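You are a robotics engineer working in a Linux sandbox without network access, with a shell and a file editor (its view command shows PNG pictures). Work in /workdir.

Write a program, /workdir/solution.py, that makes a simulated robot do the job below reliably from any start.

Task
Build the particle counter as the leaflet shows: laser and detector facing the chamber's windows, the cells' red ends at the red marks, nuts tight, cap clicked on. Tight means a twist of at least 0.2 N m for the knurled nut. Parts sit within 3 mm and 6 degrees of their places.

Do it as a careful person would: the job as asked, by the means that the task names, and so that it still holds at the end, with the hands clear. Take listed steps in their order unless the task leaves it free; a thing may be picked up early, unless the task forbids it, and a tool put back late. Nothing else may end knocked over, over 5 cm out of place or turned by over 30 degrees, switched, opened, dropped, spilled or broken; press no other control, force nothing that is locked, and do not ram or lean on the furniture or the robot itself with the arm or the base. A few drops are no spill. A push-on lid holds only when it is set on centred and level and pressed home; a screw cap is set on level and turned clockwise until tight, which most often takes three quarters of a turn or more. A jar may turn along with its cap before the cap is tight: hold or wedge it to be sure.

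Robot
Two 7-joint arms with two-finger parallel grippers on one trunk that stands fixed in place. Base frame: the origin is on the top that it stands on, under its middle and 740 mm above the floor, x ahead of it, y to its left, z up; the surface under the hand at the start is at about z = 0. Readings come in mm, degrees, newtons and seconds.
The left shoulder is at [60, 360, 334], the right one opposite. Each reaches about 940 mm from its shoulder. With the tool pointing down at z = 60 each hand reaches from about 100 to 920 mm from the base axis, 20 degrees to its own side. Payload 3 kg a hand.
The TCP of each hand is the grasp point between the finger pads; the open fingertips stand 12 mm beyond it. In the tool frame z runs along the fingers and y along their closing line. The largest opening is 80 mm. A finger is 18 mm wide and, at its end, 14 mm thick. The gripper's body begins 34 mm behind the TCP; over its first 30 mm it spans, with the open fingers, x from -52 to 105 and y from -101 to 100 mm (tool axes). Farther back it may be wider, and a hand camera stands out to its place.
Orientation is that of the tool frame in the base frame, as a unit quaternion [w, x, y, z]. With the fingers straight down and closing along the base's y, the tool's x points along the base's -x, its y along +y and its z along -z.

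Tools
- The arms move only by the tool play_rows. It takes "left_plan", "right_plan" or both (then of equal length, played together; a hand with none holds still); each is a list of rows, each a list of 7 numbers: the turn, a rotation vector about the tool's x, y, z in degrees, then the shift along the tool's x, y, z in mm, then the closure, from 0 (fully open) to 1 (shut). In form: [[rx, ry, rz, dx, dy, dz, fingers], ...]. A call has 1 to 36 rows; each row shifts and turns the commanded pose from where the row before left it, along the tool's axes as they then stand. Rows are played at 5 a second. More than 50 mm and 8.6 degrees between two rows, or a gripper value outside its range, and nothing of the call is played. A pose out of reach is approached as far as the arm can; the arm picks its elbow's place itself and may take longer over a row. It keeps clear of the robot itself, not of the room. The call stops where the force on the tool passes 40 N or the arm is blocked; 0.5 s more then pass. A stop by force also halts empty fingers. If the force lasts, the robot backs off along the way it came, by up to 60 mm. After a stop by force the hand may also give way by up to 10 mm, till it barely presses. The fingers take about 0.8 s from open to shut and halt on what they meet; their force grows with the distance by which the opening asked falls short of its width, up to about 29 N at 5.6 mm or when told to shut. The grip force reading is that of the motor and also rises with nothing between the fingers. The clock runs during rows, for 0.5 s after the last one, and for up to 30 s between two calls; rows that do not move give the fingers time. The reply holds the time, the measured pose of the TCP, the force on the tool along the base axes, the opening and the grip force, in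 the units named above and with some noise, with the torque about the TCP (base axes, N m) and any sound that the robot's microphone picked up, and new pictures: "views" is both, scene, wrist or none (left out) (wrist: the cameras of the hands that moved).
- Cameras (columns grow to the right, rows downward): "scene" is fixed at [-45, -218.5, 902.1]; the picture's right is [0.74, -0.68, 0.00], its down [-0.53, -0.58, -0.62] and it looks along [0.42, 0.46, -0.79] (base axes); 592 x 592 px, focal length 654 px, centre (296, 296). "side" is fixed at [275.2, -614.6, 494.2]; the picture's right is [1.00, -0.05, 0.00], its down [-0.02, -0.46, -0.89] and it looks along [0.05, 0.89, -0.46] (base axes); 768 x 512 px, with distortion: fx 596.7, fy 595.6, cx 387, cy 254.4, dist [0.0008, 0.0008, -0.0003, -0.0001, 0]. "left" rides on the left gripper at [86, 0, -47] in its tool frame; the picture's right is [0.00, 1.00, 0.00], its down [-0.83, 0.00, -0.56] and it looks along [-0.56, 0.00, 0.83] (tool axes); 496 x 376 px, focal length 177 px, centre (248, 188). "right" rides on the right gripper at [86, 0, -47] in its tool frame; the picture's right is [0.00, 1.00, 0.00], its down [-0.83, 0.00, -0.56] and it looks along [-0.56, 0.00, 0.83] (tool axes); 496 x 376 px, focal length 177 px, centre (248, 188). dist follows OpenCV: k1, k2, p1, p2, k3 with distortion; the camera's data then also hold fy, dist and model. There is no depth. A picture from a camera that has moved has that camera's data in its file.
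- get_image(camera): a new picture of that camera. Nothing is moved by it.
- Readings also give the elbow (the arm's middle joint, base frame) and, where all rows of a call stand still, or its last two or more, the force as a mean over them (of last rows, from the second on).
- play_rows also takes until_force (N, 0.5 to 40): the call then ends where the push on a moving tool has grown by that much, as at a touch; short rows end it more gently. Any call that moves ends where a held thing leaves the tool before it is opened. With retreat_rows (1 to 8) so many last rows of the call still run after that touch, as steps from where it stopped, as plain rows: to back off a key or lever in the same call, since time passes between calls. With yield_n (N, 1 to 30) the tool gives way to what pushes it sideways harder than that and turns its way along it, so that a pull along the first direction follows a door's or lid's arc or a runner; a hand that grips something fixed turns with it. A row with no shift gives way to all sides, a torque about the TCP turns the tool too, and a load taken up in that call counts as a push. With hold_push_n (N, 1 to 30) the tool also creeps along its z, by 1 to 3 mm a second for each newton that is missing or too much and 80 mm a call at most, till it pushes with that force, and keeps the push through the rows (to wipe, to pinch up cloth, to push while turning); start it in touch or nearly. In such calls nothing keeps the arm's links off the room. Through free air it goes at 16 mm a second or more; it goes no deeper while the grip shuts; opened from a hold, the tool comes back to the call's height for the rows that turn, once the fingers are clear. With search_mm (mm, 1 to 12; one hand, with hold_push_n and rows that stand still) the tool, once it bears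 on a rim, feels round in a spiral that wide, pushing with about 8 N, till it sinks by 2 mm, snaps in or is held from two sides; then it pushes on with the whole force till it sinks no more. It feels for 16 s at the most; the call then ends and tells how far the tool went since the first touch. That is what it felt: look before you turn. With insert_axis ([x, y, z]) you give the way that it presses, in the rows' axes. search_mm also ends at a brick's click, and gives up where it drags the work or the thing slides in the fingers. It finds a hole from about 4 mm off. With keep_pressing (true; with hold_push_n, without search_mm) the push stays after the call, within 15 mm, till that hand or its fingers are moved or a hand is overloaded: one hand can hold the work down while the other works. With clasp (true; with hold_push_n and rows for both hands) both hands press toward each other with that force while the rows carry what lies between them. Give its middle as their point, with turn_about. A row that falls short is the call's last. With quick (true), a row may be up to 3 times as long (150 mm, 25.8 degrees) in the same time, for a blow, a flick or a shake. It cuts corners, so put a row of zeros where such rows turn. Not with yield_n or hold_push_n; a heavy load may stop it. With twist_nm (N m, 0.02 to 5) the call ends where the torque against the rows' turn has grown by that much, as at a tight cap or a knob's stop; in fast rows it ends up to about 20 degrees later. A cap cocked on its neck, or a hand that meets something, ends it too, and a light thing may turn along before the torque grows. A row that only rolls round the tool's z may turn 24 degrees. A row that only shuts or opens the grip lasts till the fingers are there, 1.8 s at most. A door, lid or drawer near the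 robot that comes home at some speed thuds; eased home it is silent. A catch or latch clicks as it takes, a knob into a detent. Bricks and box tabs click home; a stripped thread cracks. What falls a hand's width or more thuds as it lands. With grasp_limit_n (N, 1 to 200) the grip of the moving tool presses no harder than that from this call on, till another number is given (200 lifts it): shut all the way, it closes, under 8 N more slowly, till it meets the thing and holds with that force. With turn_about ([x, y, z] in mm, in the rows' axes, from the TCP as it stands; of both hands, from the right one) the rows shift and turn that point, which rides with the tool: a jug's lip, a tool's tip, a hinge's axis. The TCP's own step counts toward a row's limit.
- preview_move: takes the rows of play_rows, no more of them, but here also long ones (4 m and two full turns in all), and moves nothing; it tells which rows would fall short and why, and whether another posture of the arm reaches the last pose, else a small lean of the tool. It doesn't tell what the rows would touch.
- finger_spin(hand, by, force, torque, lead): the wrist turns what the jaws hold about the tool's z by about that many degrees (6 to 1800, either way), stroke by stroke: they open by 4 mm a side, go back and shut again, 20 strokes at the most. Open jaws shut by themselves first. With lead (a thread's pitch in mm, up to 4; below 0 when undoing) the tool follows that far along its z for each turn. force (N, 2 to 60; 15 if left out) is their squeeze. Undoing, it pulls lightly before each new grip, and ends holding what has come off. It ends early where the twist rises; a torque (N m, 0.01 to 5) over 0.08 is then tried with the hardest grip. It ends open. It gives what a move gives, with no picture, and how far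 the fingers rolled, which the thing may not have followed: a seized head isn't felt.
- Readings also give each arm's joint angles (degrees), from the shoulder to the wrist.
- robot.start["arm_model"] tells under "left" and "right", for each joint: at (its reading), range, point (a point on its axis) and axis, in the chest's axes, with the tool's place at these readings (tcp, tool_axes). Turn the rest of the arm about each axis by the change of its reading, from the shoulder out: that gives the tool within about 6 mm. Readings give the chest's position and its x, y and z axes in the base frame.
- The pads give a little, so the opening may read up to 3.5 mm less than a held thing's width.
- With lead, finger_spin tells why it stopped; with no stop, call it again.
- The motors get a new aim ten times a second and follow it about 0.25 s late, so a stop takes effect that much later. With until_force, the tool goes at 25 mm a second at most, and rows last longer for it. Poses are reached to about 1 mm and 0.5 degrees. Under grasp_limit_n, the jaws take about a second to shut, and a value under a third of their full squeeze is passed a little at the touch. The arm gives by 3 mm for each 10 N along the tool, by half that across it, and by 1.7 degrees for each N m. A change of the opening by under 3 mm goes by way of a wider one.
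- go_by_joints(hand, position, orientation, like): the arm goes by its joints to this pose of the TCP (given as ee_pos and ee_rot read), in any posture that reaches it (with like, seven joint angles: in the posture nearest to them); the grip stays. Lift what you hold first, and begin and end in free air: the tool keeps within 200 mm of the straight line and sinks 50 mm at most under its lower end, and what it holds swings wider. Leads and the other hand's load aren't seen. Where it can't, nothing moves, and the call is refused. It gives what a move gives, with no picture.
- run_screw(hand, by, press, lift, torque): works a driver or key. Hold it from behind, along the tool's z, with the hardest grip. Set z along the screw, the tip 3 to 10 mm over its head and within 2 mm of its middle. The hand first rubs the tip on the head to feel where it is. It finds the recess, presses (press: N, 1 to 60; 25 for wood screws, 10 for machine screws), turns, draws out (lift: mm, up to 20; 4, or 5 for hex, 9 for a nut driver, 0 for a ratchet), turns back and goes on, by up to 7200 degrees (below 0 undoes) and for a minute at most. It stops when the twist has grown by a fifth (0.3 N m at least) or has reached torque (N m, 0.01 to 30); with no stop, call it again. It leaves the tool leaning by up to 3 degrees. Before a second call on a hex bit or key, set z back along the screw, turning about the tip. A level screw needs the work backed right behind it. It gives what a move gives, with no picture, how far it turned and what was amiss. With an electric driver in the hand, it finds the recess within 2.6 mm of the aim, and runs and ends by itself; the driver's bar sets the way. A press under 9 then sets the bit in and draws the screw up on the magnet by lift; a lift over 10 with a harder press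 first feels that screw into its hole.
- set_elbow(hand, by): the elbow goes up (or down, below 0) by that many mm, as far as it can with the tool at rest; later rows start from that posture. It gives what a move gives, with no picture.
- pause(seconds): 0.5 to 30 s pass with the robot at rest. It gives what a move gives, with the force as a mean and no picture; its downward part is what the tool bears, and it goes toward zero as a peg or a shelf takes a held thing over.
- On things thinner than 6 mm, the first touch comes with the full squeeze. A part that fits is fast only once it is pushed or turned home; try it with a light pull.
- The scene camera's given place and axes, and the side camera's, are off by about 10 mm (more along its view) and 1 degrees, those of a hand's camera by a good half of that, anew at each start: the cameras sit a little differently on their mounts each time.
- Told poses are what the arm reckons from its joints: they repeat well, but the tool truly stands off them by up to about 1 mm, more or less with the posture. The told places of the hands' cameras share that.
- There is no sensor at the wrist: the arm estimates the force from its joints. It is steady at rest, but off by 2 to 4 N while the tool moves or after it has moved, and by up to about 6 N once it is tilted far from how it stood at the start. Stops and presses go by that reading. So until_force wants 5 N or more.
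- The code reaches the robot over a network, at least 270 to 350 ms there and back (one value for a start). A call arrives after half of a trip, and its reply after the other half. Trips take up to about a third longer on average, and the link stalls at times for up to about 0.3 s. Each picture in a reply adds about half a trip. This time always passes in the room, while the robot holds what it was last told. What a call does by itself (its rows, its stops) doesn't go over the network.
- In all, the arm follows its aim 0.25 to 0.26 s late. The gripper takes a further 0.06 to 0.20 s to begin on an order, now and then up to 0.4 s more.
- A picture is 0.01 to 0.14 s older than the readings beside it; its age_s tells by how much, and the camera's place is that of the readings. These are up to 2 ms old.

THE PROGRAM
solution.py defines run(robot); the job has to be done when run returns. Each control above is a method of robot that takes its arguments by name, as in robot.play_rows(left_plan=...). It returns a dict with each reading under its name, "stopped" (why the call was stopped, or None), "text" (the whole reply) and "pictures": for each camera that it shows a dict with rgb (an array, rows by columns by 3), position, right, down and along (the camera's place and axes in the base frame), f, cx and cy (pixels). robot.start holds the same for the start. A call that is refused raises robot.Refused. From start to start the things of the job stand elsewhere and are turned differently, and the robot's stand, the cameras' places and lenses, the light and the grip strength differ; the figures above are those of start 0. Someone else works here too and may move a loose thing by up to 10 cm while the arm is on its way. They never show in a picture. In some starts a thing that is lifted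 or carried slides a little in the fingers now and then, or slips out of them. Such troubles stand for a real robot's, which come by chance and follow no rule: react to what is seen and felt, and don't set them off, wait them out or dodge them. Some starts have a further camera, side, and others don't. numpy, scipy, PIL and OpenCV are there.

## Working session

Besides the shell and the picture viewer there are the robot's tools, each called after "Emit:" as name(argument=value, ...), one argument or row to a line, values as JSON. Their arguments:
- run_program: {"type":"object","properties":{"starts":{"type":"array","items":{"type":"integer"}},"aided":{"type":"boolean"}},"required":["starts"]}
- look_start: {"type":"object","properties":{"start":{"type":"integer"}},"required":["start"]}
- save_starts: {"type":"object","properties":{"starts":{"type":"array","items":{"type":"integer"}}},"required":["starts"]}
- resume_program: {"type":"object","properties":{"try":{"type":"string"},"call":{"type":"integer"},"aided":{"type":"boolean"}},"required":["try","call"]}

Start 0 reads:
t: 0.0
left_ee_pos: [342.5, 500.8, 337.0]
left_ee_rot: [0.002, 0.0, 1.0, 0.0]
left_wrist_force: [0.0, 0.0, 0.0]
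left_torque: [0.0, 0.0, 0.0]
left_grip_width: 80.0
left_grip_force: 0.1
left_joint angles: [-27.6, -43.6, 0.9, 156.9, 0.8, 66.6, -27.2]
left_elbow: [-80.2, 285.0, 619.9]
right_ee_pos: [484.0, 26.0, 307.4]
right_ee_rot: [0.0, -0.001, 1.0, -0.001]
right_wrist_force: [0.0, 0.0, 0.0]
right_torque: [0.0, 0.0, 0.0]
right_grip_width: 80.0
right_grip_force: 0.0
right_joint angles: [38.4, 5.8, 4.1, 115.1, -0.5, 59.3, 42.6]
right_elbow: [145.0, -284.9, 640.0]
chest position: [-0.1, 0.1, 334.1]
chest axes: [[1.0, 0.0, 0.0], [0.0, 1.0, 0.0], [0.0, 0.0, 1.0]]
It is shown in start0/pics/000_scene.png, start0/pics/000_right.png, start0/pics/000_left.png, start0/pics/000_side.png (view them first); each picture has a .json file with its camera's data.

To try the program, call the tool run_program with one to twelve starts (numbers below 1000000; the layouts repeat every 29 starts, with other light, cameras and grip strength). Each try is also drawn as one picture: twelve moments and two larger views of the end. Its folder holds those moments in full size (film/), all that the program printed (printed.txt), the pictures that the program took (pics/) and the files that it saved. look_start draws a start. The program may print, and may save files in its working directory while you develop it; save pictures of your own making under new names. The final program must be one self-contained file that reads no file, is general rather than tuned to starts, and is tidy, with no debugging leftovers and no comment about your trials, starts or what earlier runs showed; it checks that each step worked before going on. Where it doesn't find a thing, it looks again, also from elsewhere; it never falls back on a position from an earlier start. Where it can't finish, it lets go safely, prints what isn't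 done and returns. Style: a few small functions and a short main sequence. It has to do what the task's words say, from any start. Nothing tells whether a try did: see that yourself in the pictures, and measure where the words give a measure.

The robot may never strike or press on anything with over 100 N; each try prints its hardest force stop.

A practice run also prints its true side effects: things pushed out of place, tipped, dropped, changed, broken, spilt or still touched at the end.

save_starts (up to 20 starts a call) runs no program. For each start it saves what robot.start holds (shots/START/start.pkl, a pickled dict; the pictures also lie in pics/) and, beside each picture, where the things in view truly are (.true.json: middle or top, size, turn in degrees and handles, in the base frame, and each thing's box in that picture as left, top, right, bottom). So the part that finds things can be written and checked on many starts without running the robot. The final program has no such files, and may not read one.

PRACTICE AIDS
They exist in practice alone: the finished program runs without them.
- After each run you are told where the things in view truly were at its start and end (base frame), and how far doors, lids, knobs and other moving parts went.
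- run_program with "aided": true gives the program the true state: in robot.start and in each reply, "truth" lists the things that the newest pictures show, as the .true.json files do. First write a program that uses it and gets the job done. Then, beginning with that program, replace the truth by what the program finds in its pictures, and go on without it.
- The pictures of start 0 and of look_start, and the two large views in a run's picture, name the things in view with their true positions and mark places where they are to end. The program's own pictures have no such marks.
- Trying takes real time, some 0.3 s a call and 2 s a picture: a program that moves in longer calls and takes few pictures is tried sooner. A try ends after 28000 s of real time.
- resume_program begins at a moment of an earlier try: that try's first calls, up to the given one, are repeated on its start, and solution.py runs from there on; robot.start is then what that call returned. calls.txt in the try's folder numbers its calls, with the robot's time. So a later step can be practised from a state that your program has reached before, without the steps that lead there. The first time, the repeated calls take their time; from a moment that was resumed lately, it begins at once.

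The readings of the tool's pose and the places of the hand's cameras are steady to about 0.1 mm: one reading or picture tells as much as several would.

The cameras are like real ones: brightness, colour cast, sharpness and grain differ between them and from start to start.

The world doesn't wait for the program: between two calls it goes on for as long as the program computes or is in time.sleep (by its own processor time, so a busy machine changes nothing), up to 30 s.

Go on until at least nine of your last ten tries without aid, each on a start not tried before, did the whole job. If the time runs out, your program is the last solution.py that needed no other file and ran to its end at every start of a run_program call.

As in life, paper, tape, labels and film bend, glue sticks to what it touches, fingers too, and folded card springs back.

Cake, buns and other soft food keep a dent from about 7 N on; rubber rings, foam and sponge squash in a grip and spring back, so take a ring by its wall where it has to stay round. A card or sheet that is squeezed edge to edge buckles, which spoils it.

```bash
cd /workdir; ls -laR . | head -50; cat start0/pics/*.json; nproc; free -g; python3 -V
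```

```text
.:
total 16
drwxr-xr-x  4 agent agent 4096 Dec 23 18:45 .
drwxr-xr-x 22 root  root  4096 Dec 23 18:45 ..
drwxr-xr-x  2 agent agent 4096 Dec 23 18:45 pics
drwxr-xr-x  3 agent agent 4096 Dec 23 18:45 start0

./pics:
total 8
drwxr-xr-x 2 agent agent 4096 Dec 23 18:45 .
drwxr-xr-x 4 agent agent 4096 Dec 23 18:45 ..

./start0:
total 12
drwxr-xr-x 3 agent agent 4096 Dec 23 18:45 .
drwxr-xr-x 4 agent agent 4096 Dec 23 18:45 ..
drwxr-xr-x 2 agent agent 4096 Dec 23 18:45 pics

./start0/pics:
total 1588
drwxr-xr-x 2 agent agent   4096 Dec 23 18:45 .
drwxr-xr-x 3 agent agent   4096 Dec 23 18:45 ..
-rw-r--r-- 1 agent agent    192 Jan  1  1970 000_left.json
-rw-r--r-- 1 agent agent 256064 Jan  1  1970 000_left.png
-rw-r--r-- 1 agent agent    192 Jan  1  1970 000_right.json
-rw-r--r-- 1 agent agent 292734 Jan  1  1970 000_right.png
-rw-r--r-- 1 agent agent    192 Jan  1  1970 000_scene.json
-rw-r--r-- 1 agent agent 563228 Jan  1  1970 000_scene.png
-rw-r--r-- 1 agent agent    275 Jan  1  1970 000_side.json
-rw-r--r-- 1 agent agent 480716 Jan  1  1970 000_side.png
{"position": [257.2, 501.0, 384.0], "right": [-0.0002, 1.0, 0.0001], "down": [0.8254, 0.0001, 0.5647], "along": [0.5647, 0.0003, -0.8254], "f": 176.6, "cx": 248.0, "cy": 188.0, "age_s": 0.017}{"position": [397.8, 26.5, 353.5], "right": [-0.0011, 1.0, -0.0006], "down": [0.8274, 0.0013, 0.5615], "along": [0.5615, 0.0001, -0.8274], "f": 176.6, "cx": 248.0, "cy": 188.0, "age_s": 0.023}{"position": [-45.0, -218.5, 902.1], "right": [0.7372, -0.6757, 0.0], "down": [-0.5316, -0.58, -0.6172], "along": [0.417, 0.455, -0.7868], "f": 653.7, "cx": 296.0, "cy": 296.0, "age_s": 0.091}{"position": [275.2, -614.6, 494.2], "right": [0.9987, -0.0515, 0.0], "down": [-0.0235, -0.4556, -0.8899], "along": [0.0458, 0.8887, -0.4562], "f":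 596.7, "cx": 387.0, "cy": 254.4, "fy": 595.6, "dist": [0.0008, 0.0008, -0.0003, -0.0001, 0], "model": "radial", "age_s": 0.053}2
               total        used        free      shared  buff/cache   available
Mem:               3           0           3           0           0           3
Swap:              0           0           0
Python 3.13.15
```

View /workdir/start0/pics/000_scene.png

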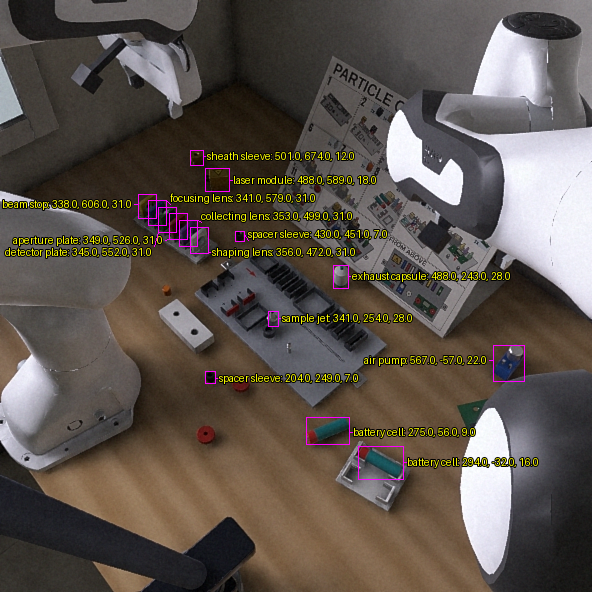

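View /workdir/start0/pics/000_right.png

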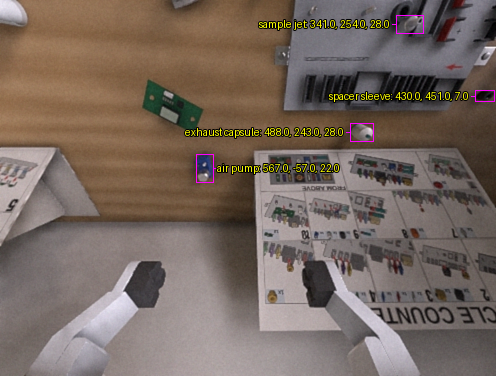

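View /workdir/start0/pics/000_left.png

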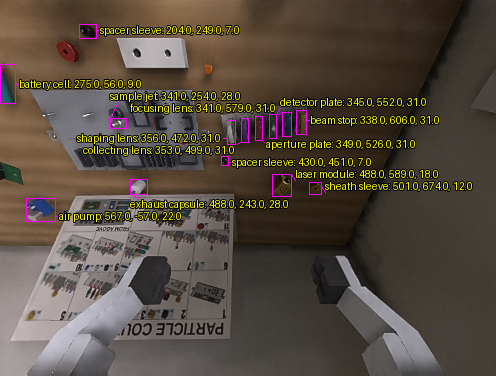

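View /workdir/start0/pics/000_side.png

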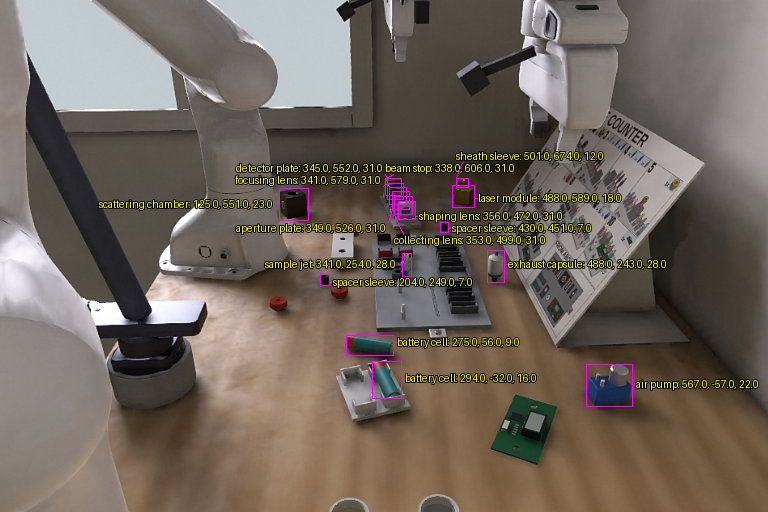

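Emit:
save_starts(
  starts=[0,1,2,3,4,5,6,7,8,9,10,11,12,13,14,15,16,17,18,19],
)

```text
shots/0: start.pkl, pics/000_scene.true.json, pics/000_right.true.json, pics/000_left.true.json, pics/000_side.true.json
shots/1: start.pkl, pics/000_scene.true.json, pics/000_right.true.json, pics/000_left.true.json, pics/000_side.true.json
shots/2: start.pkl, pics/000_scene.true.json, pics/000_right.true.json, pics/000_left.true.json, pics/000_side.true.json
shots/3: start.pkl, pics/000_scene.true.json, pics/000_right.true.json, pics/000_left.true.json, pics/000_side.true.json
shots/4: start.pkl, pics/000_scene.true.json, pics/000_right.true.json, pics/000_left.true.json, pics/000_side.true.json
shots/5: start.pkl, pics/000_scene.true.json, pics/000_right.true.json, pics/000_left.true.json, pics/000_side.true.json
shots/6: start.pkl, pics/000_scene.true.json, pics/000_right.true.json, pics/000_left.true.json, pics/000_side.true.json
shots/7: start.pkl, pics/000_scene.true.json, pics/000_right.true.json, pics/000_left.true.json, pics/000_side.true.json
shots/8: start.pkl, pics/000_scene.true.json, pics/000_right.true.json, pics/000_left.true.json, pics/000_side.true.json
shots/9: start.pkl, pics/000_scene.true.json, pics/000_right.true.json, pics/000_left.true.json, pics/000_side.true.json
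shots/10: start.pkl, pics/000_scene.true.json, pics/000_right.true.json, pics/000_left.true.json, pics/000_side.true.json
shots/11: start.pkl, pics/000_scene.true.json, pics/000_right.true.json, pics/000_left.true.json, pics/000_side.true.json
shots/12: start.pkl, pics/000_scene.true.json, pics/000_right.true.json, pics/000_left.true.json, pics/000_side.true.json
shots/13: start.pkl, pics/000_scene.true.json, pics/000_right.true.json, pics/000_left.true.json, pics/000_side.true.json
shots/14: start.pkl, pics/000_scene.true.json, pics/000_right.true.json, pics/000_left.true.json, pics/000_side.true.json
shots/15: start.pkl, pics/000_scene.true.json, pics/000_right.true.json, pics/000_left.true.json, pics/000_side.true.json
shots/16: start.pkl, pics/000_scene.true.json, pics/000_right.true.json, pics/000_left.true.json, pics/000_side.true.json
shots/17: start.pkl, pics/000_scene.true.json, pics/000_right.true.json, pics/000_left.true.json, pics/000_side.true.json
shots/18: start.pkl, pics/000_scene.true.json, pics/000_right.true.json, pics/000_left.true.json, pics/000_side.true.json
shots/19: start.pkl, pics/000_scene.true.json, pics/000_right.true.json, pics/000_left.true.json, pics/000_side.true.json
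```

```bash
cd /workdir; ls shots/0/pics; cat shots/0/pics/000_side.true.json; echo; cat shots/0/pics/000_scene.true.json; python3 -c "
import pickle
d=pickle.load(open('shots/0/start.pkl','rb'))
for k,v in d.items():
    if k=='pictures':
        for c,p in v.items(): print(c,{a:(b if a!='rgb' else b.shape) for a,b in p.items()})
    else: print(k,v)
"; pip list 2>/dev/null
```

```text
000_left.json
000_left.png
000_left.true.json
000_right.json
000_right.png
000_right.true.json
000_scene.json
000_scene.png
000_scene.true.json
000_side.json
000_side.png
000_side.true.json
{"time_s": 0.0, "things": [{"name": "focusing lens", "centre": [341.0, 579.0, 31.0], "size": [8.0, 34.0, 42.0], "yaw": -82.0, "tilt": 0, "foot_top_z": [10.0, 52.0], "box": [387, 183, 403, 199]}, {"name": "aperture plate", "centre": [349.0, 526.0, 31.0], "size": [8.0, 34.0, 42.0], "yaw": -82.0, "tilt": 0, "foot_top_z": [10.0, 52.0], "box": [392, 191, 409, 209]}, {"name": "shaping lens", "centre": [356.0, 472.0, 31.0], "size": [8.0, 34.0, 42.0], "yaw": -82.0, "tilt": 0, "foot_top_z": [10.0, 52.0], "box": [398, 201, 415, 219]}, {"name": "beam stop", "centre": [338.0, 606.0, 31.0], "size": [8.0, 34.0, 42.0], "yaw": -82.0, "tilt": 0, "foot_top_z": [10.0, 52.0], "box": [385, 178, 401, 195]}, {"name": "collecting lens", "centre": [353.0, 499.0, 31.0], "size": [8.0, 34.0, 42.0], "yaw": -82.0, "tilt": 0, "foot_top_z": [10.0, 52.0], "box": [394, 196, 412, 214]}, {"name": "detector plate", "centre": [345.0, 552.0, 31.0], "size": [8.0, 34.0, 42.0], "yaw": -82.0, "tilt": 0, "foot_top_z": [10.0, 52.0], "box": [389, 187, 406, 204]}, {"name": "laser module", "centre": [488.0, 589.0, 18.0], "size": [44.0, 26.0, 36.0], "yaw": 145.0, "tilt": 0, "foot_top_z": [0.0, 36.0], "box": [452, 185, 474, 207]}, {"name": "scattering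 chamber", "centre": [125.0, 551.0, 23.0], "size": [44.0, 44.0, 46.0], "yaw": 26.0, "tilt": 0, "foot_top_z": [0.0, 46.0], "box": [279, 188, 308, 220]}, {"name": "sheath sleeve", "centre": [501.0, 674.0, 12.0], "size": [26.0, 26.0, 23.0], "yaw": -43.0, "tilt": 0, "foot_top_z": [0.0, 23.0], "box": [456, 178, 468, 187]}, {"name": "sample jet", "centre": [341.0, 254.0, 28.0], "size": [16.0, 16.0, 40.0], "yaw": -42.0, "tilt": 0, "foot_top_z": [8.0, 49.0], "box": [402, 253, 411, 276]}, {"name": "exhaust capsule", "centre": [488.0, 243.0, 28.0], "size": [25.0, 25.0, 55.0], "yaw": 124.0, "tilt": 0, "foot_top_z": [0.0, 56.0], "box": [487, 250, 504, 282]}, {"name": "air pump", "centre": [567.0, -57.0, 22.0], "size": [24.0, 44.0, 44.0], "yaw": -84.0, "tilt": 0, "foot_top_z": [0.0, 45.0], "box": [586, 364, 632, 406]}, {"name": "battery cell", "centre": [275.0, 56.0, 9.0], "size": [65.0, 18.0, 18.0], "yaw": 161.0, "tilt": 0, "foot_top_z": [0.0, 18.0], "box": [346, 335, 393, 355]}, {"name": "battery cell", "centre": [294.0, -32.0, 16.0], "size": [65.0, 18.0, 18.0], "yaw": 105.0, "tilt": 0, "foot_top_z": [7.0, 25.0], "box": [372, 361, 401, 398]}, {"name": "spacer sleeve", "centre": [204.0, 249.0, 7.0], "size": [15.0, 15.0, 14.0], "yaw": -121.0, "tilt": 0, "foot_top_z": [0.0, 14.0], "box": [320, 274, 329, 285]}, {"name": "spacer sleeve", "centre": [430.0, 451.0, 7.0], "size": [15.0, 15.0, 14.0], "yaw": 162.0, "tilt": 0, "foot_top_z": [0.0, 14.0], "box": [440, 222, 448, 232]}]}
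{"time_s": 0.0, "things": [{"name": "focusing lens", "centre": [341.0, 579.0, 31.0], "size": [8.0, 34.0, 42.0], "yaw": -82.0, "tilt": 0, "foot_top_z": [10.0, 52.0], "box": [148, 200, 166, 225]}, {"name": "aperture plate", "centre": [349.0, 526.0, 31.0], "size": [8.0, 34.0, 42.0], "yaw": -82.0, "tilt": 0, "foot_top_z": [10.0, 52.0], "box": [169, 213, 187, 239]}, {"name": "shaping lens", "centre": [356.0, 472.0, 31.0], "size": [8.0, 34.0, 42.0], "yaw": -82.0, "tilt": 0, "foot_top_z": [10.0, 52.0], "box": [190, 227, 208, 253]}, {"name": "beam stop", "centre": [338.0, 606.0, 31.0], "size": [8.0, 34.0, 42.0], "yaw": -82.0, "tilt": 0, "foot_top_z": [10.0, 52.0], "box": [138, 194, 156, 218]}, {"name": "collecting lens", "centre": [353.0, 499.0, 31.0], "size": [8.0, 34.0, 42.0], "yaw": -82.0, "tilt": 0, "foot_top_z": [10.0, 52.0], "box": [179, 220, 197, 246]}, {"name": "detector plate", "centre": [345.0, 552.0, 31.0], "size": [8.0, 34.0, 42.0], "yaw": -82.0, "tilt": 0, "foot_top_z": [10.0, 52.0], "box": [158, 207, 176, 232]}, {"name": "laser module", "centre": [488.0, 589.0, 18.0], "size": [44.0, 26.0, 36.0], "yaw": 145.0, "tilt": 0, "foot_top_z": [0.0, 36.0], "box": [205, 168, 229, 191]}, {"name": "scattering chamber", "centre": [125.0, 551.0, 23.0], "size": [44.0, 44.0, 46.0], "yaw": 26.0, "tilt": 0, "foot_top_z": [0.0, 46.0]}, {"name": "sheath sleeve", "centre": [501.0, 674.0, 12.0], "size": [26.0, 26.0, 23.0], "yaw": -43.0, "tilt": 0, "foot_top_z": [0.0, 23.0], "box": [190, 150, 203, 165]}, {"name": "sample jet", "centre": [341.0, 254.0, 28.0], "size": [16.0, 16.0, 40.0], "yaw": -42.0, "tilt": 0, "foot_top_z": [8.0, 49.0], "box": [268, 311, 278, 326]}, {"name": "exhaust capsule", "centre": [488.0, 243.0, 28.0], "size": [25.0, 25.0, 55.0], "yaw": 124.0, "tilt": 0, "foot_top_z":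 [0.0, 56.0], "box": [333, 265, 348, 288]}, {"name": "air pump", "centre": [567.0, -57.0, 22.0], "size": [24.0, 44.0, 44.0], "yaw": -84.0, "tilt": 0, "foot_top_z": [0.0, 45.0], "box": [493, 345, 524, 381]}, {"name": "battery cell", "centre": [275.0, 56.0, 9.0], "size": [65.0, 18.0, 18.0], "yaw": 161.0, "tilt": 0, "foot_top_z": [0.0, 18.0], "box": [306, 417, 349, 444]}, {"name": "battery cell", "centre": [294.0, -32.0, 16.0], "size": [65.0, 18.0, 18.0], "yaw": 105.0, "tilt": 0, "foot_top_z": [7.0, 25.0], "box": [358, 446, 403, 479]}, {"name": "spacer sleeve", "centre": [204.0, 249.0, 7.0], "size": [15.0, 15.0, 14.0], "yaw": -121.0, "tilt": 0, "foot_top_z": [0.0, 14.0], "box": [205, 371, 215, 383]}, {"name": "spacer sleeve", "centre": [430.0, 451.0, 7.0], "size": [15.0, 15.0, 14.0], "yaw": 162.0, "tilt": 0, "foot_top_z": [0.0, 14.0], "box": [235, 231, 244, 241]}]}stopped None
text t: 0.0
left_ee_pos: [342.5, 500.8, 337.0]
left_ee_rot: [0.002, 0.0, 1.0, 0.0]
left_wrist_force: [0.0, 0.0, 0.0]
left_torque: [0.0, 0.0, 0.0]
left_grip_width: 80.0
left_grip_force: 0.1
left_joint angles: [-27.6, -43.6, 0.9, 156.9, 0.8, 66.6, -27.2]
left_elbow: [-80.2, 285.0, 619.9]
right_ee_pos: [484.0, 26.0, 307.4]
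right_ee_rot: [0.0, -0.001, 1.0, -0.001]
right_wrist_force: [0.0, 0.0, 0.0]
right_torque: [0.0, 0.0, 0.0]
right_grip_width: 80.0
right_grip_force: 0.0
right_joint angles: [38.4, 5.8, 4.1, 115.1, -0.5, 59.3, 42.6]
right_elbow: [145.0, -284.9, 640.0]
chest position: [-0.1, 0.1, 334.1]
chest axes: [[1.0, 0.0, 0.0], [0.0, 1.0, 0.0], [0.0, 0.0, 1.0]]
t 0.0
left_ee_pos [342.5, 500.8, 337.0]
left_ee_rot [0.002, 0.0, 1.0, 0.0]
left_wrist_force [0.0, 0.0, 0.0]
left_torque [0.0, 0.0, 0.0]
left_grip_width 80.0
left_grip_force 0.1
left_joint angles [-27.6, -43.6, 0.9, 156.9, 0.8, 66.6, -27.2]
left_elbow [-80.2, 285.0, 619.9]
right_ee_pos [484.0, 26.0, 307.4]
right_ee_rot [0.0, -0.001, 1.0, -0.001]
right_wrist_force [0.0, 0.0, 0.0]
right_torque [0.0, 0.0, 0.0]
right_grip_width 80.0
right_grip_force 0.0
right_joint angles [38.4, 5.8, 4.1, 115.1, -0.5, 59.3, 42.6]
right_elbow [145.0, -284.9, 640.0]
chest position [-0.1, 0.1, 334.1]
chest axes [[1.0, 0.0, 0.0], [0.0, 1.0, 0.0], [0.0, 0.0, 1.0]]
scene {'position': array([ -45. , -218.5,  902.1]), 'right': array([ 0.7372, -0.6757,  0.    ]), 'down': array([-0.5316, -0.58  , -0.6172]), 'along': array([ 0.417 ,  0.455 , -0.7868]), 'f': 653.7, 'cx': 296.0, 'cy': 296.0, 'age_s': 0.091, 'rgb': (592, 592, 3)}
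right {'position': array([397.8,  26.5, 353.5]), 'right': array([-1.1e-03,  1.0e+00, -6.0e-04]), 'down': array([0.8274, 0.0013, 0.5615]), 'along': array([ 5.615e-01,  1.000e-04, -8.274e-01]), 'f': 176.6, 'cx': 248.0, 'cy': 188.0, 'age_s': 0.023, 'rgb': (376, 496, 3)}
left {'position': array([257.2, 501. , 384. ]), 'right': array([-2.e-04,  1.e+00,  1.e-04]), 'down': array([8.254e-01, 1.000e-04, 5.647e-01]), 'along': array([ 5.647e-01,  3.000e-04, -8.254e-01]), 'f': 176.6, 'cx': 248.0, 'cy': 188.0, 'age_s': 0.017, 'rgb': (376, 496, 3)}
side {'position': array([ 275.2, -614.6,  494.2]), 'right': array([ 0.9987, -0.0515,  0.    ]), 'down': array([-0.0235, -0.4556, -0.8899]), 'along': array([ 0.0458,  0.8887, -0.4562]), 'f': 596.7, 'cx': 387.0, 'cy': 254.4, 'fy': 595.6, 'dist': array([ 0.0008,  0.0008, -0.0003, -0.0001,  0.    ]), 'model': 'radial', 'age_s': 0.053, 'rgb': (512, 768, 3)}
arm_model {'left': {'at': [-27.59, -43.63, 0.93, 156.89, 0.8, 66.57, -27.23], 'range': [[-164.0, 164.0], [-99.0, 99.0], [-164.0, 164.0], [6.0, 174.0], [-164.0, 164.0], [-33.0, 179.0], [-209.0, 119.0]], 'point': [[60.0, 360.0, 0.0], [60.0, 360.0, 0.0], [-133.3, 259.0, 228.8], [-79.7, 285.5, 285.7], [263.5, 460.7, 209.8], [263.5, 460.7, 209.8], [342.1, 501.0, 103.1]], 'axis': [[0.0, 0.0, -1.0], [-0.4631, 0.8863, 0.0], [0.6116, 0.3196, -0.7238], [-0.4527, 0.8916, 0.0112], [-0.8172, -0.4198, 0.3949], [-0.4576, 0.8891, -0.0017], [-0.0035, 0.0002, 1.0]], 'slides': [False, False, False, False, False, False, False], 'tcp': [342.5, 500.9, 3.1], 'tool_axes': [[-1.0, 0.0, -0.0035], [0.0, 1.0, -0.0002], [0.0035, -0.0002, -1.0]]}, 'right': {'at': [38.36, 5.76, 4.07, 115.06, -0.53, 59.27, 42.62], 'range': [[-164.0, 164.0], [-99.0, 99.0], [-164.0, 164.0], [6.0, 174.0], [-164.0, 164.0], [-33.0, 179.0], [-209.0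, 119.0]], 'point': [[60.0, -360.0, 0.0], [60.0, -360.0, 0.0], [84.8, -340.3, 314.4], [145.4, -284.9, 306.2], [419.5, -33.3, 180.4], [419.5, -33.3, 180.4], [484.1, 26.2, 73.3]], 'axis': [[0.0, 0.0, 1.0], [-0.6206, 0.7841, 0.0], [0.0786, 0.0622, 0.995], [-0.6745, 0.7383, 0.0071], [0.6317, 0.582, -0.5121], [-0.678, 0.7351, -0.0008], [-0.0004, -0.0015, -1.0]], 'slides': [False, False, False, False, False, False, False], 'tcp': [484.1, 26.1, -26.7], 'tool_axes': [[-1.0, -0.0012, 0.0004], [-0.0012, 1.0, -0.0015], [-0.0004, -0.0015, -1.0]]}}
```

Emit:
save_starts(
  starts=[20,21,22,23,24,25,26,27,28,29,30,31],
)

```text
shots/20: start.pkl, pics/000_scene.true.json, pics/000_right.true.json, pics/000_left.true.json, pics/000_side.true.json
shots/21: start.pkl, pics/000_scene.true.json, pics/000_right.true.json, pics/000_left.true.json, pics/000_side.true.json
shots/22: start.pkl, pics/000_scene.true.json, pics/000_right.true.json, pics/000_left.true.json, pics/000_side.true.json
shots/23: start.pkl, pics/000_scene.true.json, pics/000_right.true.json, pics/000_left.true.json, pics/000_side.true.json
shots/24: start.pkl, pics/000_scene.true.json, pics/000_right.true.json, pics/000_left.true.json, pics/000_side.true.json
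shots/25: start.pkl, pics/000_scene.true.json, pics/000_right.true.json, pics/000_left.true.json, pics/000_side.true.json
shots/26: start.pkl, pics/000_scene.true.json, pics/000_right.true.json, pics/000_left.true.json, pics/000_side.true.json
shots/27: start.pkl, pics/000_scene.true.json, pics/000_right.true.json, pics/000_left.true.json, pics/000_side.true.json
shots/28: start.pkl, pics/000_scene.true.json, pics/000_right.true.json, pics/000_left.true.json, pics/000_side.true.json
shots/29: start.pkl, pics/000_scene.true.json, pics/000_right.true.json, pics/000_left.true.json, pics/000_side.true.json
shots/30: start.pkl, pics/000_scene.true.json, pics/000_right.true.json, pics/000_left.true.json, pics/000_side.true.json
shots/31: start.pkl, pics/000_scene.true.json, pics/000_right.true.json, pics/000_left.true.json, pics/000_side.true.json
```

```bash
cd /workdir; python3 -c "
import sys; print(sys.executable)
import numpy, scipy, cv2, PIL; print(numpy.__version__, scipy.__version__, cv2.__version__, PIL.__version__)
for m in ['torch','sklearn','matplotlib','numba','mujoco','skimage']:
    try: __import__(m); print(m,'ok')
    except Exception as e: print(m,'no')
"; which gcc g++ cc
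mkdir -p dev v; cat > dev/sheet.py <<'E'
import pickle,cv2,numpy as np,sys
def load(s): return pickle.load(open(f'/workdir/shots/{s}/start.pkl','rb'))
for name,rng in (('a',range(0,6)),('b',range(6,12))):
    ims=[load(s)['pictures']['scene']['rgb'] for s in rng]
    im=np.vstack([np.hstack(ims[:3]),np.hstack(ims[3:])])
    cv2.imwrite(f'/workdir/v/scene_{name}.png',im[...,::-1])
d=load(0)
im=d['pictures']['side']['rgb']; cv2.imwrite('/workdir/v/side0.png',cv2.resize(im[100:500,250:730],None,fx=3,fy=3,interpolation=cv2.INTER_CUBIC)[...,::-1])
im=d['pictures']['scene']['rgb']; cv2.imwrite('/workdir/v/scene0.png',cv2.resize(im[50:530,120:560],None,fx=3,fy=3,interpolation=cv2.INTER_CUBIC)[...,::-1])
E
python3 dev/sheet.py
```

```text
2.3.5 1.16.1 4.12.0 12.3.0
torch no
sklearn no
matplotlib no
numba no
mujoco ok
skimage nowhich: no gcc in (/usr/local/sbin:/usr/local/bin:/usr/sbin:/usr/bin:/sbin:/bin)
which: no g++ in (/usr/local/sbin:/usr/local/bin:/usr/sbin:/usr/bin:/sbin:/bin)
which: no cc in (/usr/local/sbin:/usr/local/bin:/usr/sbin:/usr/bin:/sbin:/bin)
```

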